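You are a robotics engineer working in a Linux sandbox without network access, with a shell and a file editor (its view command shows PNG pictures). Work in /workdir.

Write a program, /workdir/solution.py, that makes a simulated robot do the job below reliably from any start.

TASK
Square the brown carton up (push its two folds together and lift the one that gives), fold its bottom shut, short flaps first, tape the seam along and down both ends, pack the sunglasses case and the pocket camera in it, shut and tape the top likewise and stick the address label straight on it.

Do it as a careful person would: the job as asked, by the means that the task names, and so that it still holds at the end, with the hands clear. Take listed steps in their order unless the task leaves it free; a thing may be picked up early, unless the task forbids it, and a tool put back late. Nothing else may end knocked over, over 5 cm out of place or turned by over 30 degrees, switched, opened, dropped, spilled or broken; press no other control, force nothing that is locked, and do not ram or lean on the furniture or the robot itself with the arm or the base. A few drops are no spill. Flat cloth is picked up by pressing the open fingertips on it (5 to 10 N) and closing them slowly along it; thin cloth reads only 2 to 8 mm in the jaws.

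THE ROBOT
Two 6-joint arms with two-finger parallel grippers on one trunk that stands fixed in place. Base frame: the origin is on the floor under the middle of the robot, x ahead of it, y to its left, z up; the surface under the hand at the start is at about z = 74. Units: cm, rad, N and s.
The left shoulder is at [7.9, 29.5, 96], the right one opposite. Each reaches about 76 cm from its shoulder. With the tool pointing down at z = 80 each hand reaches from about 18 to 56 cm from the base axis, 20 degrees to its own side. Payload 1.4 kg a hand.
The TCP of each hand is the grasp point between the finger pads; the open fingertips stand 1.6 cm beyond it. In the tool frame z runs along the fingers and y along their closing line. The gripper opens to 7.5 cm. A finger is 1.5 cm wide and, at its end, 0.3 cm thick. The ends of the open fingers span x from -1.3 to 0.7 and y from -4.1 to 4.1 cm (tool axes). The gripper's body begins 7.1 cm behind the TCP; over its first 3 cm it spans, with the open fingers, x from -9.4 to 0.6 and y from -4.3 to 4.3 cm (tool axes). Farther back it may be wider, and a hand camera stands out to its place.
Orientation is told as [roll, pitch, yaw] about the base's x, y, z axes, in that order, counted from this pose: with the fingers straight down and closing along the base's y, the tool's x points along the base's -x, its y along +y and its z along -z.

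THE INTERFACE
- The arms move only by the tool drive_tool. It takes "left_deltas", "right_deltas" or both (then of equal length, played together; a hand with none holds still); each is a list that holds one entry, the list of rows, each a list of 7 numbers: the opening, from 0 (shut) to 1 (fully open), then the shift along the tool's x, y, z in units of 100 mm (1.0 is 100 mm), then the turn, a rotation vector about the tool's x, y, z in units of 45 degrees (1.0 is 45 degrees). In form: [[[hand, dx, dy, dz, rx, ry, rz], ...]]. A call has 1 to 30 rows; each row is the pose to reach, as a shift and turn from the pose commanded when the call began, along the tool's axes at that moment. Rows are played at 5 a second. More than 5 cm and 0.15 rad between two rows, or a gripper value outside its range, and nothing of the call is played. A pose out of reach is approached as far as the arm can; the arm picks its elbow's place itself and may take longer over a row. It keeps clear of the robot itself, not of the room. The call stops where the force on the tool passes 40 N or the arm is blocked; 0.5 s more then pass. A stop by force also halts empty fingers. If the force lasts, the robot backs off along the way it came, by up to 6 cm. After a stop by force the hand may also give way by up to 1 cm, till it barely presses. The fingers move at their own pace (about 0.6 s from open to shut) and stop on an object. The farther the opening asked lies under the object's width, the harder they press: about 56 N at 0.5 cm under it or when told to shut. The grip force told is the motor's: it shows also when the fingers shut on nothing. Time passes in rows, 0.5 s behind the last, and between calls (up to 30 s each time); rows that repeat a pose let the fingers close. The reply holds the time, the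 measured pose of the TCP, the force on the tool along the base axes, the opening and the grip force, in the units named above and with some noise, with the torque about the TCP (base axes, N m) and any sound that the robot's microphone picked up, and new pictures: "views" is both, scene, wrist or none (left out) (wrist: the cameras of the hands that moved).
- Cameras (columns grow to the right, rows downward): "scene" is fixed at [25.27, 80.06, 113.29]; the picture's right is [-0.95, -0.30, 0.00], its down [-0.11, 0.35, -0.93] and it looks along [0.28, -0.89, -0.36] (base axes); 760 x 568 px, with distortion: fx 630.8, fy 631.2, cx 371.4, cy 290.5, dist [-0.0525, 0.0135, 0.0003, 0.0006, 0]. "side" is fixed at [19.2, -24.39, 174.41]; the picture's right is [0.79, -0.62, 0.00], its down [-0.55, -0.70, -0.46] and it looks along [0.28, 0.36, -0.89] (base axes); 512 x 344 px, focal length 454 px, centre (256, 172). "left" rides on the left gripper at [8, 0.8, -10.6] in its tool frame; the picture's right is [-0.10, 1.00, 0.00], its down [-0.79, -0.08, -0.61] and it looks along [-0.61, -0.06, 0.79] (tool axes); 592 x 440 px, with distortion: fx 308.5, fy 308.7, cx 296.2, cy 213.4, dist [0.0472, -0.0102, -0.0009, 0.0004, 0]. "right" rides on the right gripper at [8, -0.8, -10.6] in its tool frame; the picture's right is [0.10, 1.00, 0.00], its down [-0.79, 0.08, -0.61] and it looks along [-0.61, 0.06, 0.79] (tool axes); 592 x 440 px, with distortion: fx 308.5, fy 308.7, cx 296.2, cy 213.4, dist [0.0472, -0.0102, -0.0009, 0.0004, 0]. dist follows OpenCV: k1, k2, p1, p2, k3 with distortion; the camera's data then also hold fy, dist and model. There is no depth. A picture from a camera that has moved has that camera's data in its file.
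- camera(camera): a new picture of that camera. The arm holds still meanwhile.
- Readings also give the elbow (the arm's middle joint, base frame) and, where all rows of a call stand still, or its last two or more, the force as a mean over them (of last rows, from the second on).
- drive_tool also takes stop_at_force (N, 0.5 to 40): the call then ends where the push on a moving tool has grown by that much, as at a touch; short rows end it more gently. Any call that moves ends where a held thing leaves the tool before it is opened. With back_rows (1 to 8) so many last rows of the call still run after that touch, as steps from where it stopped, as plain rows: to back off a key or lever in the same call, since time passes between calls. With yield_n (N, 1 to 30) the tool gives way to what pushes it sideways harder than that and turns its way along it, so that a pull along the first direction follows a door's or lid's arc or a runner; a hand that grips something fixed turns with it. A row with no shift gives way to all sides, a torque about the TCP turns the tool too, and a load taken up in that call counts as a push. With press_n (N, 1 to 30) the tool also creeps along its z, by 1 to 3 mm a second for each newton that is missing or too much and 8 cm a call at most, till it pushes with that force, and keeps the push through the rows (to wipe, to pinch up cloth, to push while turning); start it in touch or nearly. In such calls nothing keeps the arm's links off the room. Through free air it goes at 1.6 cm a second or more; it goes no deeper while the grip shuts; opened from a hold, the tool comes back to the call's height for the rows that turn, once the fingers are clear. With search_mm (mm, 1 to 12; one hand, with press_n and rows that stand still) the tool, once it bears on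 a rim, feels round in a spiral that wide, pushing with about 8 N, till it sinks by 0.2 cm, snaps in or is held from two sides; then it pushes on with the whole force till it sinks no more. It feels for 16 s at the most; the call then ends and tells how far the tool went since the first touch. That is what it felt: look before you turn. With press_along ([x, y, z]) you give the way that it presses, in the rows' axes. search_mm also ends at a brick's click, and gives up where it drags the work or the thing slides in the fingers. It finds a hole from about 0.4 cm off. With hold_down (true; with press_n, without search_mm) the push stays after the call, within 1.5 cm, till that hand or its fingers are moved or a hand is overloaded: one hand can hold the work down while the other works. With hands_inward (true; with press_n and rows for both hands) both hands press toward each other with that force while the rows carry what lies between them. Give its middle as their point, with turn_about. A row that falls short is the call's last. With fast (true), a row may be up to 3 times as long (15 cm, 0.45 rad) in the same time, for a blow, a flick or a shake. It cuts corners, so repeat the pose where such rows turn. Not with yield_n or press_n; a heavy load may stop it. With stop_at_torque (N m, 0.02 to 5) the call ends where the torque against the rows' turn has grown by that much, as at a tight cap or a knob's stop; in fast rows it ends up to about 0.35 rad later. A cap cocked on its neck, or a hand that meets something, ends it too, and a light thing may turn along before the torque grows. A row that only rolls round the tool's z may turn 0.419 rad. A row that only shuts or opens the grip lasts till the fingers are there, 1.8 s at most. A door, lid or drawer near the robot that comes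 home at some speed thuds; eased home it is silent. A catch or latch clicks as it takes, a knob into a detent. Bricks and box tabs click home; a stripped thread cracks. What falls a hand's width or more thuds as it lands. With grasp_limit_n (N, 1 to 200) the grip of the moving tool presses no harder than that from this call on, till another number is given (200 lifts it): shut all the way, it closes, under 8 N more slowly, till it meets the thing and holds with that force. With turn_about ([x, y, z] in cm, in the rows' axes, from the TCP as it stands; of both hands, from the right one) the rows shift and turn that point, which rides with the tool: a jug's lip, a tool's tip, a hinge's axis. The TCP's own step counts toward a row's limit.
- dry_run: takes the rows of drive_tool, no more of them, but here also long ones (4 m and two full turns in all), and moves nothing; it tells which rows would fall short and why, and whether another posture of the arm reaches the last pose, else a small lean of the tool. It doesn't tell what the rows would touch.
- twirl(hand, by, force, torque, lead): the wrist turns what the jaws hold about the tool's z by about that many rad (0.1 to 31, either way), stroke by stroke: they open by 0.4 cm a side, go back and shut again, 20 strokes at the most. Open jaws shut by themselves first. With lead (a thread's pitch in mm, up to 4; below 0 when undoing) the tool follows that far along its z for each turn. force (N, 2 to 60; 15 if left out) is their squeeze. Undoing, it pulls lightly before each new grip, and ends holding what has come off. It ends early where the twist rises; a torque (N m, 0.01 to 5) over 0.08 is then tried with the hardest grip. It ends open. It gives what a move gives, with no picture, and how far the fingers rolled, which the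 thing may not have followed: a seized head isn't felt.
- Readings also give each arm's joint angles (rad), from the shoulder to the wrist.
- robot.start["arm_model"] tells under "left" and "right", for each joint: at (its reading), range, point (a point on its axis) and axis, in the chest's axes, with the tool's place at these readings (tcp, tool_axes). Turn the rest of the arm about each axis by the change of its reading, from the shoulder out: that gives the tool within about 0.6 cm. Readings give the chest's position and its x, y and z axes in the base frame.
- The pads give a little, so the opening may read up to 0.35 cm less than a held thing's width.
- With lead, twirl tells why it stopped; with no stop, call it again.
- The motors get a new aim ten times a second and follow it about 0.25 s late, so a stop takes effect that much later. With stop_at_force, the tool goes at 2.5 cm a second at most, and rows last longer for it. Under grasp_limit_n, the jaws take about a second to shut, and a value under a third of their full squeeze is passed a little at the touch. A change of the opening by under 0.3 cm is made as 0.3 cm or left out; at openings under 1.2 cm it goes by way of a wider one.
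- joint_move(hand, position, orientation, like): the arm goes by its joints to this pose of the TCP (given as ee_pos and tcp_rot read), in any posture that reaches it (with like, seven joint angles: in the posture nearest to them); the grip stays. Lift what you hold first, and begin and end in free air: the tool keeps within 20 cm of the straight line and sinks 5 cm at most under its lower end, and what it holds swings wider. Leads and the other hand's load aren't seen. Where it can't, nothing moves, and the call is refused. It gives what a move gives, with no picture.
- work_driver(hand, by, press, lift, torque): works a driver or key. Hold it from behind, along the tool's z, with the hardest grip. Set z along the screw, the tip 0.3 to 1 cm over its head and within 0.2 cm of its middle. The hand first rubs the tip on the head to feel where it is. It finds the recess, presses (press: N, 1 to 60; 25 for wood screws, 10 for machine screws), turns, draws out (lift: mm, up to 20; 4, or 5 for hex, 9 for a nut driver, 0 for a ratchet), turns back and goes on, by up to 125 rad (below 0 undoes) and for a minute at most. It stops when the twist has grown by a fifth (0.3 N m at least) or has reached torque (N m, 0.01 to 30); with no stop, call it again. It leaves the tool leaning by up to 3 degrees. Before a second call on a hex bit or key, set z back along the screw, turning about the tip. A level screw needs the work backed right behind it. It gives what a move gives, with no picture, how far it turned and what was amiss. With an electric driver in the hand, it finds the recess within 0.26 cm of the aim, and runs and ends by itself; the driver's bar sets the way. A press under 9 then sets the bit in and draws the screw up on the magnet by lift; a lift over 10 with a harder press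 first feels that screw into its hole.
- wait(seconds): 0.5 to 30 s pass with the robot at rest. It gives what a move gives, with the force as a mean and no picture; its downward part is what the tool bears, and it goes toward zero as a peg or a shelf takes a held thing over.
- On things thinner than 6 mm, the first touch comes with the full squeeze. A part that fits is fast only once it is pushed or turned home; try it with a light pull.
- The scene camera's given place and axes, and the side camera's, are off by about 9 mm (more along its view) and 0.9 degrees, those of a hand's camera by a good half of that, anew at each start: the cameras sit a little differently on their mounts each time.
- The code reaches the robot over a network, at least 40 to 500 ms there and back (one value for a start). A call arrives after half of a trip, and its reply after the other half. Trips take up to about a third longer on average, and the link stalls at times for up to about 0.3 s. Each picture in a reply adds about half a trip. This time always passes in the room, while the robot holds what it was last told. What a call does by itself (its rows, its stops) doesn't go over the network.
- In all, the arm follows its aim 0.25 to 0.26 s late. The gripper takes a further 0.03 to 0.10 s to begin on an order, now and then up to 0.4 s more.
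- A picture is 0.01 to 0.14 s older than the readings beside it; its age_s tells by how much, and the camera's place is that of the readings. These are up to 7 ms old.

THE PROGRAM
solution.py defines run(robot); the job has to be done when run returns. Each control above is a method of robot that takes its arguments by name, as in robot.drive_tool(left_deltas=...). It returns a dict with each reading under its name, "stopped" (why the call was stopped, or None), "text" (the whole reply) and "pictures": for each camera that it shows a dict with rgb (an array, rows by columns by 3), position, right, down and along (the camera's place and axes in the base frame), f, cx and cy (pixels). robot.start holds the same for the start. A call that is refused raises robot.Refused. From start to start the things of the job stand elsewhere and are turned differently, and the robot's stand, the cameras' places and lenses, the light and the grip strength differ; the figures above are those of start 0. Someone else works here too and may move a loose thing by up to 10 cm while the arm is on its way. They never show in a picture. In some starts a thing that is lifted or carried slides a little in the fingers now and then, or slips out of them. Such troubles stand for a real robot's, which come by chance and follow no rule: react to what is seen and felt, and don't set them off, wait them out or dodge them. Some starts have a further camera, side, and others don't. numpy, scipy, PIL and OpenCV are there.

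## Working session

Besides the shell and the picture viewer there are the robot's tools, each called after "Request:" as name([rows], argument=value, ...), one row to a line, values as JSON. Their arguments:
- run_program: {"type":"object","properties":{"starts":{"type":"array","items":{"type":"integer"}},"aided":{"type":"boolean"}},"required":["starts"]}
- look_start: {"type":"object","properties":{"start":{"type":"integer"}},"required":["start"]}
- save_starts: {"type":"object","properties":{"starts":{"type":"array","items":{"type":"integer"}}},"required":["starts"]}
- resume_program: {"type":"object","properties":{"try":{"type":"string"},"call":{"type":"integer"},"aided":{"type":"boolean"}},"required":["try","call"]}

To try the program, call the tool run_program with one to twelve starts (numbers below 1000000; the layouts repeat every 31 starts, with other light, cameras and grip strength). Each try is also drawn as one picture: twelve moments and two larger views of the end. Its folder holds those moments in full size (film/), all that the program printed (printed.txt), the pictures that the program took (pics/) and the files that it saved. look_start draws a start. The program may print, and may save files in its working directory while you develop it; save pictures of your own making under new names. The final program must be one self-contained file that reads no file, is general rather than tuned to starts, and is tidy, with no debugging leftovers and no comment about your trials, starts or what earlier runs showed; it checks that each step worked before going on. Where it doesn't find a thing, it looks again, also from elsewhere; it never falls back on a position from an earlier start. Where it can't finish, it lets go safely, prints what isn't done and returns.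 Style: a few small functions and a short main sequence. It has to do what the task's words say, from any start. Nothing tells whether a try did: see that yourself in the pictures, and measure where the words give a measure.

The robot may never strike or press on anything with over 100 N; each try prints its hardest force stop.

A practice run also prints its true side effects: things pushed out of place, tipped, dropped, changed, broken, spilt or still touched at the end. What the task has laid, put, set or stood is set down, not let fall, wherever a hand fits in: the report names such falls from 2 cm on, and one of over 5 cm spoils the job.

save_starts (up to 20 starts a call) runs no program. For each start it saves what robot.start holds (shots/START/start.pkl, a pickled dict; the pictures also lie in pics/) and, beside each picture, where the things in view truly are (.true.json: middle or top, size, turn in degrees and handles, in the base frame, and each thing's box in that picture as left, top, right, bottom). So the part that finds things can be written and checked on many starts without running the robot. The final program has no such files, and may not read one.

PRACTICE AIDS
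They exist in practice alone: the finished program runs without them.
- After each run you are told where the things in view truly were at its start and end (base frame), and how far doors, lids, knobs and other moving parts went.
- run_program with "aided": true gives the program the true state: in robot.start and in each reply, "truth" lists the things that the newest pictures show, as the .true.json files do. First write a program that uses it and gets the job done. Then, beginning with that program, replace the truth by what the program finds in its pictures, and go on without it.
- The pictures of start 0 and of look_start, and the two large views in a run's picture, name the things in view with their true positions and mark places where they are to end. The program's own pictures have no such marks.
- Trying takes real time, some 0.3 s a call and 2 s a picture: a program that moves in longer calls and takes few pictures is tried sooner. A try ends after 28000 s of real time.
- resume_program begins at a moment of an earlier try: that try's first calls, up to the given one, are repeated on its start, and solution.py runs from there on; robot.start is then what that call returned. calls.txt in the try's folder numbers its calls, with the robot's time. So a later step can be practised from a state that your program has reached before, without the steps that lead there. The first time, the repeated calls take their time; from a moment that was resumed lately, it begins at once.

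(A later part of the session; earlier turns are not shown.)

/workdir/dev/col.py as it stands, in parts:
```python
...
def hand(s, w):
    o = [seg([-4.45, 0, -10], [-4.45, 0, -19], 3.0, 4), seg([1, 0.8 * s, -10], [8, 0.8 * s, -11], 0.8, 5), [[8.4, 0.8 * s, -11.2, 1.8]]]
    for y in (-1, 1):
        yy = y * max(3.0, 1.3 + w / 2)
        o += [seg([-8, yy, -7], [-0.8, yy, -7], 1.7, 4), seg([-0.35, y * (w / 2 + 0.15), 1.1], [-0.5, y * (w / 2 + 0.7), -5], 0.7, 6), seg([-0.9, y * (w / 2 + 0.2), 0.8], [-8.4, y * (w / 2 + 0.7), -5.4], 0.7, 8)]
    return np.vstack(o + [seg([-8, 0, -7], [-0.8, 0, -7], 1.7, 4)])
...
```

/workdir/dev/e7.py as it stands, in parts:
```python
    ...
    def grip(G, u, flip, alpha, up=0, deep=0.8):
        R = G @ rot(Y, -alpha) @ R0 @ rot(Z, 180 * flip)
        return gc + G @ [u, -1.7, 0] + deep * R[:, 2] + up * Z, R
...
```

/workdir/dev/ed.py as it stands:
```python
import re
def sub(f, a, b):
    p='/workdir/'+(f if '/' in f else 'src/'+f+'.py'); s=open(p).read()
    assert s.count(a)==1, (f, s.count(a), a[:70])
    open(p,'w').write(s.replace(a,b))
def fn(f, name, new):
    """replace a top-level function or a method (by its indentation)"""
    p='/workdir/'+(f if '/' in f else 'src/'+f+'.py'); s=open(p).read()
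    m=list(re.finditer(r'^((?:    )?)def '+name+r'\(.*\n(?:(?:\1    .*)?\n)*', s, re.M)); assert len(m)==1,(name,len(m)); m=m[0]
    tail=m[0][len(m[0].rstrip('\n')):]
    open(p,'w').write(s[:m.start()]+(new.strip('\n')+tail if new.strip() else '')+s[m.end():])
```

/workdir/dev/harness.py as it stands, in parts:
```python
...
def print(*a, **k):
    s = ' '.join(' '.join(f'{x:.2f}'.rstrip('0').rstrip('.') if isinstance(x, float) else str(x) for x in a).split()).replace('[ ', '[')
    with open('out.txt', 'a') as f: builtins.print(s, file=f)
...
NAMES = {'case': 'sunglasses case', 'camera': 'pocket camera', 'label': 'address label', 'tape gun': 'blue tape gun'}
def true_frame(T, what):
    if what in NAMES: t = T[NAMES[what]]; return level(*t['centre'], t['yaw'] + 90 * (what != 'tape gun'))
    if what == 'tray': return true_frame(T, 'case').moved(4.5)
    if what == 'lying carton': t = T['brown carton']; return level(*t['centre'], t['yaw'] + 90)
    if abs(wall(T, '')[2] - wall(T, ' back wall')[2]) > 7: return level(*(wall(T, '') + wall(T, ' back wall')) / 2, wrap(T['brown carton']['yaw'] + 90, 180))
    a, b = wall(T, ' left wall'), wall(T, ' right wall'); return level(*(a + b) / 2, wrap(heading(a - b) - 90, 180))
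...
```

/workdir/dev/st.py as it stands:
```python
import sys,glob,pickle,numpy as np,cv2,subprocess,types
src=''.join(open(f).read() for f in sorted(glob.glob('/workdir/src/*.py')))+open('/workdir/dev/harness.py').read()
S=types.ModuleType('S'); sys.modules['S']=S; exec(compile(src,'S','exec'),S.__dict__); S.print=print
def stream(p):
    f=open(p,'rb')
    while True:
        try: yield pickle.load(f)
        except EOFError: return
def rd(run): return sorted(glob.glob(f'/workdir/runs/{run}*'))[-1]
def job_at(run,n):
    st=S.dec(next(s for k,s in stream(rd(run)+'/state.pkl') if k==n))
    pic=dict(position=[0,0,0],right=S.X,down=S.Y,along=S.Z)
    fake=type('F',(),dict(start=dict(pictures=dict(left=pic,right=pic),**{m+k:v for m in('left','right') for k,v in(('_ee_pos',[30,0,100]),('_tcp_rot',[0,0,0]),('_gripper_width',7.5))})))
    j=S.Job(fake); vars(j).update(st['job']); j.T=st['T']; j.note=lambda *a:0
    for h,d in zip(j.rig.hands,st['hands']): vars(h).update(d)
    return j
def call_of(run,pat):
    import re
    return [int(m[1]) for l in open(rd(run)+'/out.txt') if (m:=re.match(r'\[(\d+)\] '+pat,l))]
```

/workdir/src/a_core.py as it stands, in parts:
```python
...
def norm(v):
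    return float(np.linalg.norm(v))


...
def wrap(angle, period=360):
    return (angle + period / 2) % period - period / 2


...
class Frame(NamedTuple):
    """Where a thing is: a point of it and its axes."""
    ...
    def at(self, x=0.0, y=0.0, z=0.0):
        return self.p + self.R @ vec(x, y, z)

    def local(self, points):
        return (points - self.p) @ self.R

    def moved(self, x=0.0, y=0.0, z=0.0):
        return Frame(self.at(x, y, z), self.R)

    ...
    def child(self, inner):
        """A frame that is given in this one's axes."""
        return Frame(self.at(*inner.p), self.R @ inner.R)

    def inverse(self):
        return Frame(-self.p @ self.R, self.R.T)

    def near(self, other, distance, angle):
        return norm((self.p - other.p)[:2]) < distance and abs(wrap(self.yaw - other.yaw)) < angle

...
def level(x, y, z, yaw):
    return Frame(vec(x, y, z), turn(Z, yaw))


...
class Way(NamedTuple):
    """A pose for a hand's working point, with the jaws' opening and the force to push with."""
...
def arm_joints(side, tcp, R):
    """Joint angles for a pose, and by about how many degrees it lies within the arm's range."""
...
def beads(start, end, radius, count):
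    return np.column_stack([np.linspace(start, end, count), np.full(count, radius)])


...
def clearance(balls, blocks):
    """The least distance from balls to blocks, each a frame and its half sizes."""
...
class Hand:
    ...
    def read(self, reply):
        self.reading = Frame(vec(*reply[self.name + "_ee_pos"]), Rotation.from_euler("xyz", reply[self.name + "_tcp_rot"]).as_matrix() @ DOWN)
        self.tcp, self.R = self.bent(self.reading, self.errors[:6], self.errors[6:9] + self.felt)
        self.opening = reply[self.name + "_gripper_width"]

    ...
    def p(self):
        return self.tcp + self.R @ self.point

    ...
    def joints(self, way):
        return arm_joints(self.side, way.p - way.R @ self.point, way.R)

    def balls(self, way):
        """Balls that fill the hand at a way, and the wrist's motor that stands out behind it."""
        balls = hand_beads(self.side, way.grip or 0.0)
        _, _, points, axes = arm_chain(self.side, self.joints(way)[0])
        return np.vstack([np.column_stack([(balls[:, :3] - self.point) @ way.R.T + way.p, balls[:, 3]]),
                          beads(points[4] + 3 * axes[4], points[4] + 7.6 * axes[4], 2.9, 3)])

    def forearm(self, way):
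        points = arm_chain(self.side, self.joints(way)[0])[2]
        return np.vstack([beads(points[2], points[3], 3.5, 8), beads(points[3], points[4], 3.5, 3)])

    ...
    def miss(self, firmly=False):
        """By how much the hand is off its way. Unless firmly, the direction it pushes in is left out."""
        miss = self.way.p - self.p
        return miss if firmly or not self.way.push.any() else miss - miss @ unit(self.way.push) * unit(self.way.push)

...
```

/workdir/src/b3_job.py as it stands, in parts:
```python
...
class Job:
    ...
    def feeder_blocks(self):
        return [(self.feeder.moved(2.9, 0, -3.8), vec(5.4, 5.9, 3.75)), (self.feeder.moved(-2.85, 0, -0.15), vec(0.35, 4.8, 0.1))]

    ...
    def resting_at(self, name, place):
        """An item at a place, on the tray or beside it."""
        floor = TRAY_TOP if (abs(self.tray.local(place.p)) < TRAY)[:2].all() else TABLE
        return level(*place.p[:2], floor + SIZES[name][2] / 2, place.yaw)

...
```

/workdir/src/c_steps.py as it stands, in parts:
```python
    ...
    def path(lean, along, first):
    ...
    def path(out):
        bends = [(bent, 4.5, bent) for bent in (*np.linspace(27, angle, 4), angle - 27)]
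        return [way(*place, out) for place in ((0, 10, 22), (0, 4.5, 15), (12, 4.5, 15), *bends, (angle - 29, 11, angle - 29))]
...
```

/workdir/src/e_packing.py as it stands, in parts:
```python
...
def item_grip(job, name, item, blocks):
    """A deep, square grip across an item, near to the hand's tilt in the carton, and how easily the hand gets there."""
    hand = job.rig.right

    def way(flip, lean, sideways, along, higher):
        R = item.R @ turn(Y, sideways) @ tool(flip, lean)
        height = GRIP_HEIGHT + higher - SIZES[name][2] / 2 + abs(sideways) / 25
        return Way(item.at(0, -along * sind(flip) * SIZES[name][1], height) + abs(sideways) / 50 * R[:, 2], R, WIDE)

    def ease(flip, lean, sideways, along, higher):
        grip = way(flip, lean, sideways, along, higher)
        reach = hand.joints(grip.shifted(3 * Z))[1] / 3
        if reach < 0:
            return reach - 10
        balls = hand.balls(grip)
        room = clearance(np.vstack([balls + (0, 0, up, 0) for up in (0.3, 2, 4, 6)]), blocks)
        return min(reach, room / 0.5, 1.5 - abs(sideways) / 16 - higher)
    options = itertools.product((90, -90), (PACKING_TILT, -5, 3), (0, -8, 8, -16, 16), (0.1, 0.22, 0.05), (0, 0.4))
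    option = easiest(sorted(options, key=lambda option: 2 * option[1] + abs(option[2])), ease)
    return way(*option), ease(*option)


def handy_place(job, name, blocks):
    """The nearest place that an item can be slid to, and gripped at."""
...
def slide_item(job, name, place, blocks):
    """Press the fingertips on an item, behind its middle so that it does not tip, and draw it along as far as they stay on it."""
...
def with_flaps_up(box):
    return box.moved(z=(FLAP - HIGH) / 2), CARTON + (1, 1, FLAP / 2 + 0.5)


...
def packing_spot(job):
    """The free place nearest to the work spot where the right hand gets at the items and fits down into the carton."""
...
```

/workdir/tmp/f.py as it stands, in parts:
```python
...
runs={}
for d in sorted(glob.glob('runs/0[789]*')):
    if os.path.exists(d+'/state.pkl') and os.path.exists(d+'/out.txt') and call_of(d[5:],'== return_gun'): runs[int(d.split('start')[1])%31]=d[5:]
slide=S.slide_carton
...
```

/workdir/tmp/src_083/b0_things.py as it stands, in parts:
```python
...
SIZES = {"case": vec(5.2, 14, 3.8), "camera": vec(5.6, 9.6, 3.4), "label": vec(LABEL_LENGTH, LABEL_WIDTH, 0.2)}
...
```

View /workdir/tmp/m1.png

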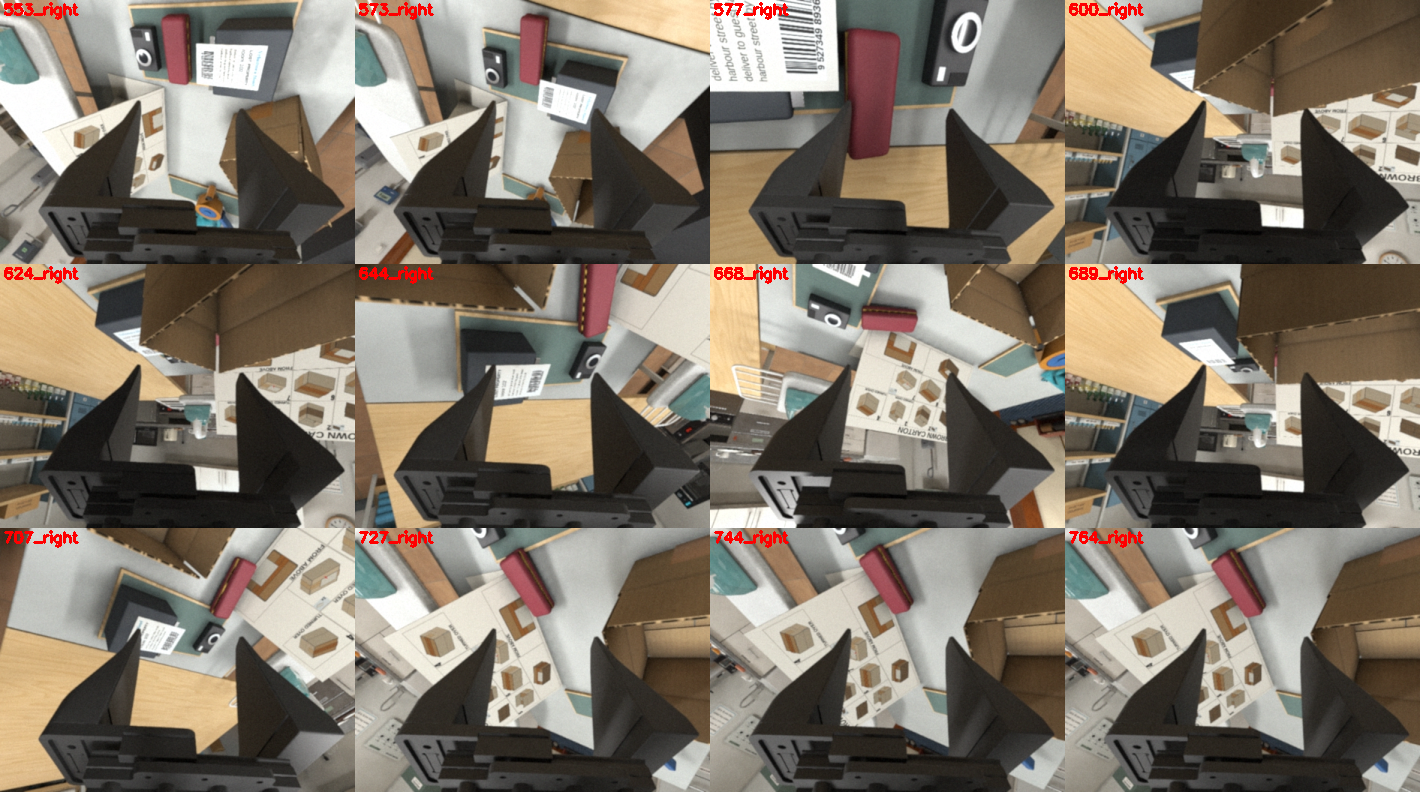

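View /workdir/tmp/m.png

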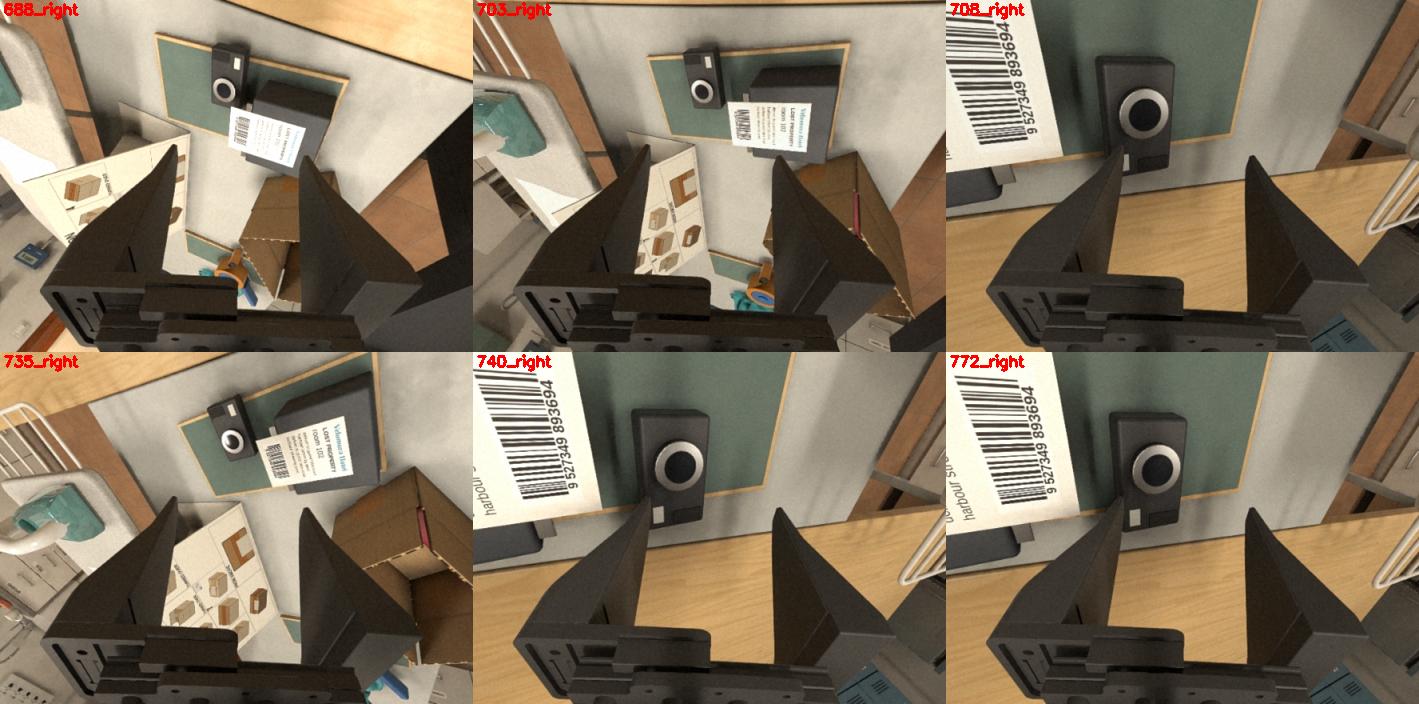

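```bash
cd /workdir; cat > tmp/i.py <<'EOF'
import sys; sys.path.insert(0,'/workdir/dev')
from st import *
import os, itertools, re
from multiprocessing import Pool
np.set_printoptions(precision=1,suppress=True)
def one(d):
    run=d[5:]; out=[]
    if not os.path.exists(d+'/out.txt'): return ''
    L=open(d+'/out.txt').read().split('\n')
    ns=[int(m[1]) for l,l2 in zip(L,L[1:]) if (m:=re.match(r'\[(\d+)\] round',l)) and '] round' not in l2]+[int(re.match(r'\[(\d+)\]',l2)[1]) for l,l2 in zip(L,L[1:]) if 'did not get round' in l and 'TROUBLE' in l2 and l2[0]=='[']
    for n in sorted(set(ns)):
        try:
            j=job_at(run,n); h=j.rig.right
            lab=S.true_frame(j.T,'label'); lab=S.Frame(lab.p+j.gauge*(1,1,0),lab.R); j.feeder=lab
            w=S.Way(h.p,h.R,7.5); b=h.balls(w); fb=j.feeder_blocks()
            name=min(('case','camera'),key=lambda k:S.norm(S.true_frame(j.T,k).p-h.p)); it=S.true_frame(j.T,name); it=S.Frame(it.p+j.gauge*(1,1,0),it.R)
            cl=S.clearance(b,fb); cg=S.clearance(h.balls(h.way),fb)
            if cl>3 and abs(h.miss()).max()<0.9: continue
            T=S.Frame(h.tcp,h.R)
            lip=[T.local(lab.at(-3.2,y,-0.1)) for y in (-4.8,4.8)]
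            q=S.arm_joints(-1,*h.reading)[0]
            out.append(f"{run[:3]}_{run[9:]:3} {name[:3]} miss{h.miss()} cl{cl:.1f} goal{cg:.1f} lip{lip[0]}{lip[1]} initem{it.local(h.p)} itcl{S.clearance(b,[(it,S.SIZES[name]/2)]):.1f} q{q[2:4].round()}")
        except Exception as e: out.append(f'{run} {n} {e!r}'[:60])
    return '\n'.join(out[:5])
if __name__=='__main__': print('\n'.join(x for x in Pool(8).map(one,sorted(glob.glob('runs/07[6789]*')+glob.glob('runs/0[89]*')),1) if x))
EOF
OMP_NUM_THREADS=1 python3 tmp/i.py | tr -s ' '
```

```text
076_31 cam miss[-0.8 -0.1 -2.4] cl1.7 goal0.3 lip[ 9.3 -7.2 -2.8][-0. -7.3 -5.2] initem[-0.6 -1. 2. ] itcl0.1 q[27. 62.]
076_31 cam miss[-0.8 -0. -2.4] cl1.8 goal0.2 lip[ 9.2 -7.2 -2.7][-0.1 -7.4 -5.1] initem[-0.5 -0.9 1.9] itcl0.1 q[22. 67.]
076_31 cam miss[-1.3 -0.3 -2.4] cl1.9 goal0.2 lip[ 9.1 -7.7 -2.9][-0.2 -7.8 -5.4] initem[-1.1 -1.2 2. ] itcl-0.5 q[19. 67.]
076_31 cam miss[-1.3 -0.3 -2.7] cl1.8 goal0.1 lip[ 8.8 -7.8 -3.1][-0.5 -7.7 -5.4] initem[-1.2 -1.1 2.3] itcl-0.4 q[29. 60.]
077_62 cas miss[-0.1 -0.1 -2. ] cl1.2 goal-0.6 lip[-7.5 -6.3 -4.9][-16.5 -9.4 -5.4] initem[-1.5 0.3 0.5] itcl-0.6 q[14. 72.]
077_71 cam miss[-0.8 -0.1 -2.6] cl9.4 goal8.6 lip[ 6.9 -15.8 -5.9][ -2.4 -15.9 -8.3] initem[-6. 2.2 2.1] itcl-0.7 q[14. 71.]
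078_103 cas miss[ 0. 0. -2.5] cl3.4 goal2.5 lip[ 2.1 -8.1 -2.5][-7.5 -8.4 -1.9] initem[-5.3 -1.2 1.5] itcl-0.3 q[24. 82.]
086_115 cas miss[-0. -0. 0.] cl2.3 goal2.3 lip[ 5. -8.3 -3.6][-4.3 -8.4 -5.7] initem[ 0.2 -1.3 -0.6] itcl0.5 q[84. 60.]
086_116 cas miss[-0.8 -0.2 -0.8] cl2.6 goal1.8 lip[ 1.8 -8.7 -5.6][-7.8 -8.8 -5.1] initem[-1.3 -2.7 0. ] itcl-0.3 q[43. 67.]
086_117 cas miss[-0.1 -0. -0. ] cl2.0 goal2.0 lip[ 5. -8. -3.6][-4.4 -8. -5.7] initem[ 0.6 -1.1 -0.6] itcl0.2 q[60. 69.]
086_118 cas miss[-0.1 -0.1 -0.3] cl2.5 goal2.4 lip[ 4.8 -8.4 -3.4][-4.6 -8.5 -5.5] initem[ 0.1 -1.3 -0.3] itcl0.6 q[60. 66.]
086_124 cas miss[-0. 0. -0.1] cl1.1 goal1.0 lip[12.1 -3.4 -3.1][ 2.8 -3.4 -5.3] initem[ 0. 0.4 -0.5] itcl0.1 q[45. 55.]
086_124 cam miss[-0.6 -0.1 -1.3] cl0.9 goal0.3 lip[10.9 -5.6 -3. ][ 1.5 -5.5 -5.1] initem[-0.5 0.3 0.8] itcl0.2 q[37. 59.]
086_124 cam miss[-0.4 0. -0.8] cl0.9 goal0.4 lip[10.9 -5.8 -3.1][ 1.5 -5.5 -5.1] initem[-0.5 0.4 0.7] itcl0.3 q[36. 60.]
086_125 cas miss[-0.1 -0.1 -0.1] cl2.8 goal2.7 lip[ 4.5 -8.7 -3.5][-4.8 -8.9 -5.7] initem[-0.1 -1.6 -0.5] itcl0.6 q[100. 52.]
086_127 cas miss[-0.1 -0. -0.2] cl2.5 goal2.5 lip[ 4.7 -8.4 -3.4][-4.7 -8.5 -5.6] initem[ 0.1 -1.4 -0.4] itcl0.7 q[69. 72.]
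086_128 cas miss[-0.5 -0. -2. ] cl3.0 goal2.0 lip[ 4. -7.8 -1.4][-5.3 -7.9 -3.6] initem[-4.9 0.1 1.4] itcl-0.3 q[47. 77.]
086_128 cas miss[-0.3 -0. -2.4] cl1.9 goal2.4 lip[ 5.5 -5.5 1.3][-4. -6.5 1.8] initem[1. 0.3 2.5] itcl0.1 q[79. 42.]
086_128 cas miss[-0.2 -0. -0.1] cl2.7 goal2.7 lip[ 6. -7.1 -2.4][-3.4 -8. -4.4] initem[ 0.6 -0.3 -0.8] itcl0.3 q[58. 62.]
086_128 cas miss[-0. 0. -0.2] cl2.2 goal2.0 lip[ 6.2 -7.5 -3.4][-3.2 -8.2 -5.5] initem[ 0.5 -1.7 -0.8] itcl0.3 q[46. 75.]
086_129 cas miss[ 0.1 0. -0.1] cl2.5 goal2.6 lip[ 4.9 -8.5 -3.5][-4.4 -8.6 -5.7] initem[-0. -1.2 -0.5] itcl0.7 q[67. 63.]
086_132 cas miss[ 0.1 0. -0.2] cl2.2 goal2.1 lip[ 4.1 -8.2 -3.5][-5.3 -8.3 -5.6] initem[ 0.4 -2.1 -0.4] itcl0.4 q[31. 87.]
086_133 cas miss[-0.1 0. -0.2] cl2.8 goal2.8 lip[ 5. -8.8 -3.3][-4.4 -8.9 -5.5] initem[-0.2 -1.1 -0.4] itcl0.5 q[33. 78.]
086_135 cas miss[-0.2 -0.1 -0.3] cl3.0 goal2.7 lip[ 3.1 -8.5 -4.8][-6.5 -8.7 -4.3] initem[ 0.1 -1.5 -0.7] itcl0.7 q[27. 78.]
089_136 cas miss[-0.1 0.1 -0. ] cl2.8 goal2.8 lip[ 4.1 -9. -3.6][-5.2 -9. -5.8] initem[-0.3 -1.9 -0.6] itcl0.4 q[63. 70.]
089_139 cas miss[-0.3 -0.1 -0.1] cl2.5 goal2.5 lip[ 4.2 -8.5 -3.5][-5.2 -8.6 -5.6] initem[ 0.1 -1.8 -0.5] itcl0.7 q[63. 66.]
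089_139 cam miss[-0.2 0. 0. ] cl2.7 goal2.8 lip[ 5.8 -8.8 -2.3][-3.5 -8.2 -4.6] initem[ 0. -1.4 -0.7] itcl0.3 q[66. 59.]
089_140 cas miss[ 0.1 -0. -0.4] cl2.5 goal2.4 lip[-5.7 8.6 -5.6][ 3.7 8.5 -3.4] initem[ 0.1 2.3 -0.2] itcl0.6 q[88. 65.]
089_141 cas miss[-0.2 0.1 -0.3] cl2.9 goal2.8 lip[-4.9 8.9 -5.5][ 4.5 9. -3.4] initem[-0.4 1.3 -0.3] itcl0.4 q[77. 67.]
089_142 cas miss[-0.1 0. -0.1] cl2.8 goal2.7 lip[-5. 8.9 -5.7][ 4.4 8.8 -3.6] initem[-0.2 1.7 -0.5] itcl0.5 q[49. 85.]
089_143 cas miss[-0. 0. -0.] cl2.3 goal2.3 lip[ 4.6 -8.3 -3.6][-4.8 -8.4 -5.7] initem[ 0.3 -1.5 -0.6] itcl0.4 q[68. 73.]
089_144 cas miss[-0.2 0. -0.1] cl2.8 goal2.8 lip[ 4.5 -8.8 -3.4][-4.8 -8.8 -5.6] initem[-0.1 -1.5 -0.5] itcl0.6 q[74. 61.]
089_145 cas miss[-0.1 -0.1 -0.1] cl2.8 goal2.8 lip[-4.6 8.8 -5.6][ 4.8 8.8 -3.4] initem[-0.2 1.3 -0.5] itcl0.6 q[67. 52.]
089_146 cas miss[-0.1 -0.1 -0.2] cl2.6 goal2.6 lip[ 4.9 -8.6 -3.5][-4.5 -8.7 -5.7] initem[-0.2 -1.4 -0.4] itcl0.6 q[85. 59.]
089_147 cas miss[-1. -0.3 -1.1] cl2.4 goal1.3 lip[ 1.7 -8.3 -5.4][-7.9 -8.4 -4.9] initem[-0.8 -2.9 0.3] itcl0.2 q[45. 66.]
089_147 cas miss[-0.9 -0.2 -1.2] cl2.4 goal1.4 lip[ 1.7 -8.2 -5.3][-7.8 -8.4 -4.8] initem[-0.7 -2.8 0.3] itcl0.3 q[45. 66.]
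089_147 cas miss[-0.9 -0.2 -1.1] cl2.3 goal1.3 lip[ 1.8 -8.2 -5.3][-7.8 -8.3 -4.9] initem[-0.7 -2.8 0.2] itcl0.3 q[45. 66.]
089_147 cas miss[-0.9 -0.3 -1.1] cl2.4 goal1.3 lip[ 1.7 -8.2 -5.3][-7.9 -8.4 -4.8] initem[-0.7 -2.8 0.3] itcl0.3 q[45. 66.]
089_147 cas miss[-0.7 -0.2 -1.3] cl2.5 goal1.3 lip[ 1.7 -8.2 -5. ][-7.9 -8.3 -4.5] initem[-0.5 -2.8 0.4] itcl0.4 q[44. 68.]
091_149 cas miss[-0.2 -0.2 -0.2] cl2.4 goal2.3 lip[ 4.5 -8.4 -3.5][-4.9 -8.5 -5.6] initem[ 0.1 -1.5 -0.4] itcl0.6 q[61. 65.]
091_150 cas miss[-0.2 0.1 -0.3] cl2.6 goal2.7 lip[ 4.6 -8.5 -3.3][-4.8 -8.5 -5.4] initem[ 0.1 -1.2 -0.3] itcl0.6 q[69. 76.]
091_155 cas miss[-0.7 -0.1 -1.7] cl1.3 goal0.4 lip[10.9 -6. -2.7][ 1.5 -5.7 -4.8] initem[-0.8 -1.2 1.1] itcl0.1 q[40. 57.]
091_155 cas miss[-0.9 -0.1 -1.5] cl1.1 goal0.4 lip[10.9 -5.9 -2.8][ 1.6 -5.7 -5. ] initem[-0.9 -1.3 0.9] itcl-0.0 q[40. 56.]
091_155 cas miss[-0.7 -0.1 -1.1] cl1.0 goal0.5 lip[11.1 -5.9 -3.2][ 1.8 -5.6 -5.3] initem[-0.7 -1.2 0.4] itcl0.2 q[39. 57.]
091_155 cam miss[-0.2 -0. -1. ] cl0.8 goal0.4 lip[ 9.8 -6.9 -3.9][ 0.5 -6.5 -5.9] initem[-0.4 -0.6 0.5] itcl0.5 q[33. 59.]
091_180 cas miss[-0.2 -0. -0.3] cl2.4 goal2.2 lip[ 4.8 -8.3 -3.3][-4.6 -8.3 -5.5] initem[ 0.3 -1.2 -0.3] itcl0.5 q[59. 66.]
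091_181 cas miss[-0.3 -0.2 -0.4] cl2.6 goal2.3 lip[ 4.9 -8.5 -3.2][-4.5 -8.4 -5.3] initem[ 0.1 -1.2 -0.2] itcl0.6 q[67. 78.]
091_186 cas miss[-0.1 -0.1 -0.2] cl0.7 goal0.7 lip[12.1 -3.8 -2.5][ 2.8 -3.5 -4.6] initem[-0.1 -0.8 -0.6] itcl0.5 q[33. 69.]
091_186 cam miss[-0. 0. -0.3] cl0.7 goal0.5 lip[10.9 -5.6 -3.6][ 1.6 -5.6 -5.8] initem[-0.1 -0.3 -0.1] itcl0.3 q[28. 65.]
```

```bash
cd /workdir; cat > tmp/j.py <<'EOF'
import sys; sys.path.insert(0,'/workdir/dev')
from st import *
import os, itertools, re
from multiprocessing import Pool
np.set_printoptions(precision=1,suppress=True,linewidth=200)
def one(d):
    run=d[5:]; out=[]
    if not os.path.exists(d+'/out.txt'): return []
    L=open(d+'/out.txt').read().split('\n')
    ns=[int(m[1]) for l,l2 in zip(L,L[1:]) if (m:=re.match(r'\[(\d+)\] round',l)) and '] round' not in l2]+[int(re.match(r'\[(\d+)\]',l2)[1]) for l,l2 in zip(L,L[1:]) if 'did not get round' in l and 'TROUBLE' in l2 and l2[0]=='[']
    for n in sorted(set(ns)):
            j=job_at(run,n); h=j.rig.right
            lab=S.true_frame(j.T,'label'); lab=S.Frame(lab.p+j.gauge*(1,1,0),lab.R); bel=j.feeder if j.feeder is not None else lab; j.feeder=lab
            name=min(('case','camera'),key=lambda k:S.norm(S.true_frame(j.T,k).p-h.p)); it=S.true_frame(j.T,name); it=S.Frame(it.p+j.gauge*(1,1,0),it.R)
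            if abs(it.local(h.p)[0])>2 or j.T[S.NAMES[name]]['tilt']>5: continue
            T=S.Frame(h.tcp,h.R).inverse()
            blocks=[(T.child(f),hf) for f,hf in j.feeder_blocks()+[(lab,S.SIZES['label']/2)]]
            out.append((run[:3]+'_'+run[9:],h.miss()[2],[((f.p,f.R),hf) for f,hf in blocks],lab.local(bel.at(-3))))
    return out
if __name__=='__main__':
    E=sum(Pool(8).map(one,sorted(glob.glob('runs/07[6789]*')+glob.glob('runs/0[89]*')),1),[])
    E=[(r,m,[(S.Frame(*f),h) for f,h in b],e) for r,m,b,e in E]
    print('belief err',np.mean([e[3] for e in E],0),np.std([e[3] for e in E],0))
    stuck=np.array([e[1]<-0.75 for e in E])
    def cl(b): return np.array([S.clearance(np.array([[b[0],s*b[1],b[2],b[3]] for s in(1,-1)]),e[2]) for e in E])
    def cost(b):
        c=cl(b); return (np.minimum(abs(c[stuck]),1)**2).sum()+(np.minimum(c[~stuck],0)**2).sum()
    B=sorted(itertools.product(np.arange(-1,2.1,.5),np.arange(4,7,.4),np.arange(-7.4,-4.5,.4),(0.6,1,1.4)),key=cost)
    for b in B[:8]: print(np.array(b),round(cost(b),2))
    c=cl(B[0]); print([(e[0],float(round(x,1))) for e,x,s in zip(E,c,stuck) if s]); print(np.sort(c[~stuck])[:40])
EOF
OMP_NUM_THREADS=1 python3 tmp/j.py
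```

```text
belief err [-3.   0.1 -0. ] [0.3 0.3 0. ]
[ 1.   5.6 -5.4  0.6] 0.47
[ 0.5  4.8 -5.8  1.4] 0.51
[ 1.   5.2 -5.   0.6] 0.53
[ 0.5  5.6 -5.4  0.6] 0.61
[ 0.   6.8 -5.8  0.6] 0.62
[ 0.5  5.2 -5.8  1. ] 0.66
[ 0.   4.8 -5.8  1.4] 0.67
[ 1.   5.6 -5.   0.6] 0.81
[('076_31', 0.2), ('076_31', 0.3), ('076_31', 0.3), ('076_31', 0.3), ('086_116', 0.1), ('086_124', -0.1), ('086_124', -0.1), ('089_147', -0.1), ('089_147', -0.1), ('089_147', -0.1), ('089_147', -0.1), ('089_147', 0.1), ('089_147', -0.1), ('091_155', 0.2), ('091_155', 0.1), ('091_155', 0.1), ('091_155', -0.2)]
[-0.   0.   0.   0.1  0.1  0.1  0.2  0.2  0.3  0.4  0.4  0.4  0.4  0.4  0.4  0.4  0.4  0.5  0.5  0.5  0.6  0.6  0.6  0.6  0.6  0.7  0.8  0.8  0.8  0.9  0.9  2.3  3.6  6.9  6.9  7.2  7.2  7.4  7.8
  7.9]
```

```bash
cd /workdir; for d in runs/08[0-9]* runs/09*; do f=$d/printed.txt; [ -f $d/out.txt ] && f=$d/out.txt; if grep -q "left the tool" $f; then echo "$d: $(grep -h -E '^[a-z_]+: .*left the tool' $f | cut -d: -f1 | tr '\n' ' ') => $(tail -1 $f | cut -c1-60)"; fi; done; ls -d runs/08[0-9]* runs/09* | wc -l; cat runs/09[4567]*/printed.txt | sed -E 's/row [0-9]+//; s/at [0-9]+ N//' | cut -c1-90 | sort | uniq -c | sort -rn
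```

```text
runs/083_start110: tape_seam  => The carton is packed, taped and labelled.
runs/083_start113: pack_case  => The carton is packed, taped and labelled.
runs/083_start116: pack_camera  => The carton is packed, taped and labelled.
runs/084_start124: pack_case pack_case  => The carton is packed, taped and labelled.
runs/084_start133: pack_camera pack_camera  => The carton is packed, taped and labelled.
runs/086_start124: place_label  => [1065] == press_label C[45.7,14.8,79.2]y-134t90 bbf=90 btf=9
runs/090_start151: pack_case  => The carton is packed, taped and labelled.
runs/090_start153: pack_case  => The carton is packed, taped and labelled.
runs/091_start181: stand_up  => [952] == press_label C[43.9,2.8,79.2]y-130t90 bbf=90 btf=90 
runs/091_start186: place_label  => | <run_path>.Trouble: the label is not on its feeder | raise
runs/094_start189: tape_seam  => The carton is packed, taped and labelled.
runs/094_start212: pack_case  => The carton is packed, taped and labelled.
runs/097_start279: pack_case  => Not done: fill carton, shut top, tape top, stick label
122
     45 The carton is packed, taped and labelled.
     12 pack_camera: the fingers did not get round the camera
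      6 press_label: the label does not sit straight on the carton
      5 square_up: stopped in  (right hand): the force on the tool passed its limit  (the readings
      4 pack_camera: the camera is not in the jaws
      2 tape_seam: the tape gun has slid in the jaws
      2 pack_case: stopped in  (right hand): the held thing left the tool; the commanded pose is n
      2 pack_case: stopped in  (right hand): the arm was blocked (hand on something outside); the 
      2 pack_case: stopped in  (right hand): the arm was blocked (forearm on something outside); t
      2 Not done: fill carton, shut top, tape top, stick label
      1 tape_seam: stopped in  (left hand): the held thing left the tool; the commanded pose is no
      1 stand_up: the flap is not in the jaws
      1 square_up: the fingers slid off the carton's edges
      1 square_up: stopped in  (left hand): the force on the tool passed its limit  (the readings 
      1 pack_case: the hand does not get at the case
      1 pack_case: the fingers did not get round the case
      1 pack_case: the case has been moved
      1 Not done: stick label
```

```bash
cd /workdir; cp -r src tmp/src_097; cat > tmp/k.py <<'EOF'
import sys; sys.path.insert(0,'/workdir/dev')
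from st import *
import os
from multiprocessing import Pool
np.set_printoptions(precision=1,suppress=True)
runs={}
for d in sorted(glob.glob('runs/0[789]*')):
    if os.path.exists(d+'/state.pkl') and os.path.exists(d+'/out.txt') and call_of(d[5:],'== return_gun'): runs[int(d.split('start')[1])%31]=d[5:]
def one(L):
    run=runs[L]; j=job_at(run,call_of(run,'== stand_up')[-1]); s=f'L{L:2}'
    if L==0: j.feeder=j.loose['label']=S.level(52.5,-15.5,82.7,186)
    spot=S.packing_spot(j); j.carton=spot.moved(z=S.HIGH+.5); s+=f' {(spot.p-j.spot.p)[:2]}{spot.yaw:.0f}'
    for name in ('case','camera'):
        blocks=[*j.blocks(name),S.with_flaps_up(j.carton)]; it=j.loose[name]
        place=S.handy_place(j,name,blocks); g,e=S.item_grip(j,name,place,blocks)
        ear=S.clearance(S.beads(*(g.p+g.R@(1,y,-7) for y in(-5.6,5.6)),.6,2),blocks)
        s+=f' | {it.local(place.p)[:2]} {place.local(g.p)[1:]} {np.degrees(np.arcsin(place.R.T@g.R[:,2]))[:2].round()} e{e:.1f} ear{ear:.1f}'
        del j.loose[name]
    return ' '.join(s.replace('-0. ','0 ').replace('. ',' ').replace('[ ','[').split())
if __name__=='__main__': print('\n'.join(Pool(8).map(one,sorted(runs),1)))
EOF
OMP_NUM_THREADS=1 python3 tmp/k.py > tmp/k0.txt
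python3 - <<'EOF'
import sys; sys.path.insert(0,'dev')
from ed import *
sub('e_packing','''        balls = hand.balls(grip)
''','''        knuckles = beads(*(grip.p + grip.R @ (1, y, -7) for y in (-5.6, 5.6)), 0.3, 2)
        balls = np.vstack([hand.balls(grip), knuckles])
''')
sub('e_packing','(0.1, 0.22, 0.05), (0, 0.4))','(0.1, 0.22, 0.5 - 6.3 / SIZES[name][1]), (0, 0.4))')
EOF
OMP_NUM_THREADS=1 python3 tmp/k.py > tmp/k1.txt; cat tmp/k0.txt; echo; diff tmp/k0.txt tmp/k1.txt | grep '^>'
```

```text
L 0 [0 0.]35 | [0 6.] [-1.4 -0.7] [-16 -5.] e0.5 ear0.4 | [10 6.] [-1 -0.5] [-16 -13.] e0.5 ear-0.7
L 1 [2 2.]45 | [0 0.] [-1.4 -0.6] [0 -13.] e1.1 ear0.3 | [0 0.] [-1 -0.8] [0 -13.] e1.5 ear7.3
L 2 [0 0.]35 | [0 0.] [-1.4 -0.6] [0 -13.] e1.1 ear0.3 | [0 0.] [-1 -0.8] [0 -13.] e1.5 ear7.3
L 3 [0 4.]35 | [0 0.] [-1.4 -0.6] [0 -13.] e1.1 ear0.3 | [0 0.] [-1 -0.8] [0 -13.] e1.5 ear7.3
L 4 [0 4.]35 | [0 0.] [-1.4 -0.6] [0 -13.] e1.1 ear0.3 | [0 0.] [-1 -0.8] [0 -13.] e1.5 ear7.3
L 5 [0 0.]35 | [0 0.] [-1.4 -0.6] [0 -13.] e1.1 ear0.3 | [0 0.] [-1 -0.6] [-8 -13.] e0.8 ear-0.3
L 6 [0 0.]35 | [0 0.] [-1.4 -0.6] [0 -13.] e1.1 ear0.3 | [0 0.] [-1 -0.8] [0 -13.] e1.5 ear7.3
L 7 [0 0.]35 | [0 0.] [-1.4 -0.6] [0 -13.] e1.1 ear0.3 | [0 0.] [-1 -0.8] [0 -13.] e1.5 ear7.3
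L 8 [-2 4.]25 | [0 0.] [-1.4 -0.6] [0 -13.] e1.1 ear0.3 | [0 0.] [-1 -0.8] [0 -13.] e1.5 ear7.3
L 9 [0 0.]35 | [0 0.] [-1.4 -0.6] [0 -13.] e1.1 ear0.3 | [5 0.] [-1 -0.6] [-8 -13.] e1.0 ear2.3
L11 [0 0.]35 | [0 0.] [-1.4 -1 ] [0 3.] e1.5 ear-0.0 | [0 0.] [-2.1 -0.6] [-8 3.] e1.0 ear5.3
L12 [2 2.]35 | [0 0.] [-1.4 -0.6] [0 -13.] e1.1 ear0.3 | [0 0.] [-1 -0.8] [0 -13.] e1.2 ear7.3
L13 [0 0.]35 | [0 0.] [1.4 -0.6] [0 13.] e1.1 ear0.3 | [0 0.] [1 -0.8] [0 13.] e1.5 ear7.3
L14 [-2 2.]25 | [0 0.] [-1.4 -0.6] [0 -13.] e1.1 ear0.3 | [0 0.] [-1 -0.8] [0 -13.] e1.5 ear7.3
L15 [0 0.]35 | [0 0.] [-1.4 -0.6] [0 -13.] e1.1 ear0.3 | [0 0.] [-1 -0.8] [0 -13.] e1.5 ear7.3
L16 [0 0.]35 | [0 0.] [1.4 -0.6] [0 13.] e1.1 ear0.3 | [0 0.] [1 -0.8] [0 13.] e1.5 ear7.3
L17 [0 0.]35 | [0 0.] [1.4 -0.6] [0 13.] e1.1 ear0.3 | [0 0.] [1 -0.8] [0 13.] e1.5 ear7.3
L18 [0 0.]35 | [0 0.] [1.4 -0.6] [0 13.] e1.1 ear0.3 | [0 0.] [1 -0.8] [0 13.] e1.5 ear7.3
L19 [0 2.]35 | [0 0.] [-1.4 -0.6] [0 -13.] e1.1 ear0.3 | [0 0.] [-1 -0.8] [0 -13.] e1.5 ear1.2
L20 [0 0.]35 | [0 0.] [-1.4 -0.6] [0 -13.] e1.1 ear0.3 | [0 0.] [-1 -0.8] [0 -13.] e1.5 ear7.3
L21 [0 0.]35 | [0 0.] [1.4 -0.6] [0 13.] e1.1 ear0.3 | [0 0.] [-1 -0.8] [0 -13.] e1.4 ear7.1
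L22 [0 0.]35 | [0 0.] [-1.4 -0.6] [0 -13.] e1.1 ear0.3 | [0 0.] [-1 -0.8] [0 -13.] e1.5 ear5.3
L23 [-2 2.]35 | [0 -6.] [1.4 -0.8] [-8 13.] e1.0 ear0.8 | [7.5 0 ] [-1 -0.6] [-8 3.] e1.0 ear-0.1
L24 [0 0.]35 | [0 0.] [-1.4 -0.6] [0 -13.] e1.1 ear0.3 | [0 0.] [-1 -0.6] [-8 -13.] e1.0 ear3.9
L25 [0 0.]35 | [0 0.] [-1.4 -0.6] [0 -13.] e1.1 ear0.3 | [0 0.] [-1 -0.6] [-8 -13.] e1.0 ear4.5
L26 [0 2.]35 | [0 0.] [-1.4 -0.6] [0 -13.] e1.1 ear0.3 | [0 0.] [-1 -0.8] [0 -13.] e1.3 ear4.2

> L 0 [0 0.]35 | [0 6.] [-1.4 -0.7] [-16 -5.] e0.5 ear0.4 | [12.5 6 ] [1.5 -0.6] [-8 -13.] e1.0 ear1.7
> L 5 [0 0.]35 | [0 0.] [-1.4 -0.6] [0 -13.] e1.1 ear0.3 | [0 0.] [1.5 -0.6] [-8 -13.] e1.0 ear1.2
> L11 [0 0.]35 | [0 0.] [-1.4 -0.6] [0 3.] e1.1 ear0.2 | [0 0.] [-2.1 -0.6] [-8 3.] e1.0 ear5.3
> L23 [-2 2.]35 | [0 -6.] [1.4 -0.8] [-8 13.] e1.0 ear0.8 | [7.5 -3 ] [-1.5 -0.6] [-8 13.] e1.0 ear0.7
```

```bash
cd /workdir; cat > tmp/l.py <<'EOF'
import sys; sys.path.insert(0,'/workdir/tmp')
from k import *
run=runs[0]; j=job_at(run,call_of(run,'== stand_up')[-1])
print(j.feeder.p,j.feeder.yaw,j.tray.p,j.tray.yaw,j.loose['case'].p)
spot=S.packing_spot(j); j.carton=spot.moved(z=S.HIGH+.5)
for name in ('case','camera'):
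    blocks=[*j.blocks(name),S.with_flaps_up(j.carton)]; it=j.loose[name]
    xs=np.arange(0,5.1,1.25) if name=='case' else np.arange(7.5,15.1,1.25)
    print(name,xs, it.local(S.handy_place(j,name,blocks).p))
    for y in (3,4,5,5.5,6,6.5,7):
        print(y,np.array([S.item_grip(j,name,it.moved(x,y),blocks)[1] for x in xs]))
    del j.loose[name]
EOF
OMP_NUM_THREADS=1 python3 tmp/l.py
```

```text
[ 52.  -15.7  82.7] -173.22252526785667 [ 59.3 -14.8  74.6] -173.22252526785667 [ 63.7 -14.3  77.1]
case [0.  1.2 2.5 3.8 5. ] [0. 6. 0.]
3 [-0.1 -0.9 -1.2 -0.9 -2.4]
4 [ 0.5 -0.3 -1.1 -0.9 -2.4]
5 [ 0.5  0.4 -1.1 -0.3 -1.6]
5.5 [ 0.5  0.5 -1.1  0.4 -1.3]
6 [ 0.5  0.5 -0.7  0.4 -0.8]
6.5 [ 0.5  0.5  0.3  0.6 -0.1]
7 [0.5 0.5 0.5 0.7 0.7]
camera [ 7.5  8.8 10.  11.2 12.5 13.8 15. ] [12.5  6.   0. ]
3 [-10.    0.5   0.1   0.1  -0.7  -1.9  -2.8]
4 [ 0.   0.5  0.2  0.2  0.5 -0.8 -1.1]
5 [0.  0.5 0.5 0.5 1.  0.9 0.9]
5.5 [-10.    0.5   0.5   0.5   1.    1.    1. ]
6 [0.  0.5 0.5 0.5 1.  1.  1. ]
6.5 [0.  0.5 0.5 0.5 1.  1.  1. ]
7 [0.  0.5 0.5 0.5 1.  1.  1. ]
```

```bash
cd /workdir; cat > tmp/n.py <<'EOF'
import sys; sys.path.insert(0,'/workdir/tmp')
from k import *
import copy
class Stop(Exception): pass
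def one(L):
    rng=np.random.default_rng(L)
    run=runs[L]; j=job_at(run,call_of(run,'== stand_up')[-1]); out=[]; h=j.rig.right
    spot=S.packing_spot(j); j.carton=spot.moved(z=S.HIGH+.5)
    for name in ('case','camera'):
        home=j.loose[name]; n=0
        for _ in range(60):
            t=rng.uniform(0.1,0.8); p=home.p+t*(spot.p-home.p)+rng.normal(0,4,3)
            it=j.resting_at(name,S.level(*p,home.yaw+t*S.wrap(spot.yaw-home.yaw,180)+rng.normal(0,15)))
            half=S.SIZES[name]/2-.5; rim=np.vstack([S.beads(it.at(x,-half[1]),it.at(x,half[1]),.5,6) for x in(-half[0],half[0])])
            real=[*j.feeder_blocks(),(j.carton.moved(z=(S.FLAP-S.HIGH)/2),S.CARTON+(0,0,S.FLAP/2))]+[(f,S.SIZES[k]/2) for k,f in j.loose.items() if k!=name]
            if S.clearance(rim,real)<0.1 or it.p[0]<j.edge+3: continue
            j.loose[name]=it; blocks=[*j.blocks(name),S.with_flaps_up(j.carton)]
            if hasattr(S,'around'): blocks=S.around(j,name)
            place=S.handy_place(j,name,blocks); e=S.item_grip(j,name,place,blocks)[1]; cl=m=9
            if not place.near(it,1,1):
                ways=[]
                S.approach=lambda job,g,*a: ways.append(g[h]); h.settle=lambda w,**k: ways.append(w); h.move=lambda w,**k: ways.append(w); h.miss=lambda **k: S.ZERO; h.back_off=lambda *a:0; S.withdraw=lambda *a:0
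                try:
                    S.slide_item(j,name,place,blocks)
                    cl=min(S.clearance(np.vstack([h.balls(w),h.forearm(w)]),real) for w in ways); m=min(h.joints(w)[1] for w in ways)
                except S.Trouble: cl=m=-9
            ok=e>-0.5 and cl>-0.3 and m>-2
            out.append(('OK ' if ok else 'BAD')+f' L{L} {name} {it.p[:2].round()} {it.yaw:.0f} tray{j.tray.local(it.p)[:2].round()} box{j.carton.local(it.p)[:2].round()} shift{it.local(place.p)[:2].round()} e{e:.1f} cl{cl:.1f} m{m:.0f}')
            n+=1
            if n==3: break
        del j.loose[name]
    return '\n'.join(out)
if __name__=='__main__': print('\n'.join(Pool(8).map(one,sorted(runs),1)))
EOF
time OMP_NUM_THREADS=1 python3 tmp/n.py | tr -s ' ' > tmp/n0.txt; grep -c OK tmp/n0.txt; grep BAD tmp/n0.txt
```

```text
0multiprocessing.pool.RemoteTraceback: 
"""
Traceback (most recent call last):
  File "/workdir/tmp/n.py", line 24, in one
    S.slide_item(j,name,place,blocks)
    ~~~~~~~~~~~~^^^^^^^^^^^^^^^^^^^^^
  File "S", line 1710, in slide_item
AttributeError: 'Job' object has no attribute 'where'
"""

The above exception was the direct cause of the following exception:

Traceback (most recent call last):
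  File "/workdir/tmp/n.py", line 33, in <module>
    if __name__=='__main__': print('\n'.join(Pool(8).map(one,sorted(runs),1)))
                                             ~~~~~~~~~~~^^^^^^^^^^^^^^^^^^^^
AttributeError: 'Job' object has no attribute 'where'

real	0m8.711s
user	0m15.294s
sys	0m0.091s
```

```bash
cd /workdir; sed -i 's/out=\[\]; h=j.rig.right/out=[]; h=j.rig.right; j.where=lambda n:0/' tmp/n.py; time OMP_NUM_THREADS=1 python3 tmp/n.py | tr -s ' ' > tmp/n0.txt; grep -c OK tmp/n0.txt; grep BAD tmp/n0.txt
```

```text
142
BAD L0 case [57. 1.] -155 tray[ 1. -16.] box[ 13. -15.] shift[0. 0.] e-1.4 cl9.0 m9
BAD L0 case [50. 8.] -133 tray[ 6. -23.] box[12. -5.] shift[0. 6.] e-5.4 cl-1.0 m-17
BAD L0 case [60. -8.] -177 tray[-2. -7.] box[ 11. -23.] shift[3. 3.] e-3.0 cl0.4 m8
BAD L0 camera [54. 1.] -157 tray[ 3. -16.] box[ 11. -13.] shift[-2. -0.] e-1.8 cl0.6 m6
BAD L0 camera [59. 2.] 170 tray[ -1. -17.] box[ 16. -14.] shift[3. 3.] e-10.4 cl0.3 m-1
BAD L0 camera [56. 1.] -131 tray[ 1. -16.] box[ 13. -14.] shift[0. 0.] e-3.8 cl9.0 m9
BAD L5 case [ 43. -17.] -159 tray[ 0. -3.] box[ -5. -20.] shift[-5. 0.] e1.1 cl-0.7 m44
BAD L9 case [ 52. -25.] -176 tray[ 1. -1.] box[ -1. -29.] shift[-5. 3.] e1.1 cl-0.7 m23
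BAD L22 case [ 37. -24.] -159 tray[ 0. -2.] box[-13. -20.] shift[-5. -0.] e1.1 cl-0.6 m24
BAD L23 case [51. -8.] 174 tray[ -1. -10.] box[ 5. -18.] shift[-3. 0.] e1.0 cl-0.6 m18
BAD L23 case [51. -8.] -138 tray[ -1. -10.] box[ 5. -18.] shift[0. 9.] e1.0 cl-0.5 m9
BAD L23 case [50. -9.] -144 tray[ 0. -9.] box[ 3. -19.] shift[-3. 6.] e1.0 cl-0.6 m13
BAD L23 camera [47. -8.] -175 tray[ 3. -11.] box[ 2. -16.] shift[-8. -0.] e1.0 cl-1.5 m18
BAD L24 camera [ 41. -16.] -152 tray[ -1. -10.] box[ -5. -16.] shift[-5. 3.] e1.0 cl-0.3 m-0
real	0m19.850s
user	0m36.426s
sys	0m0.068s
```

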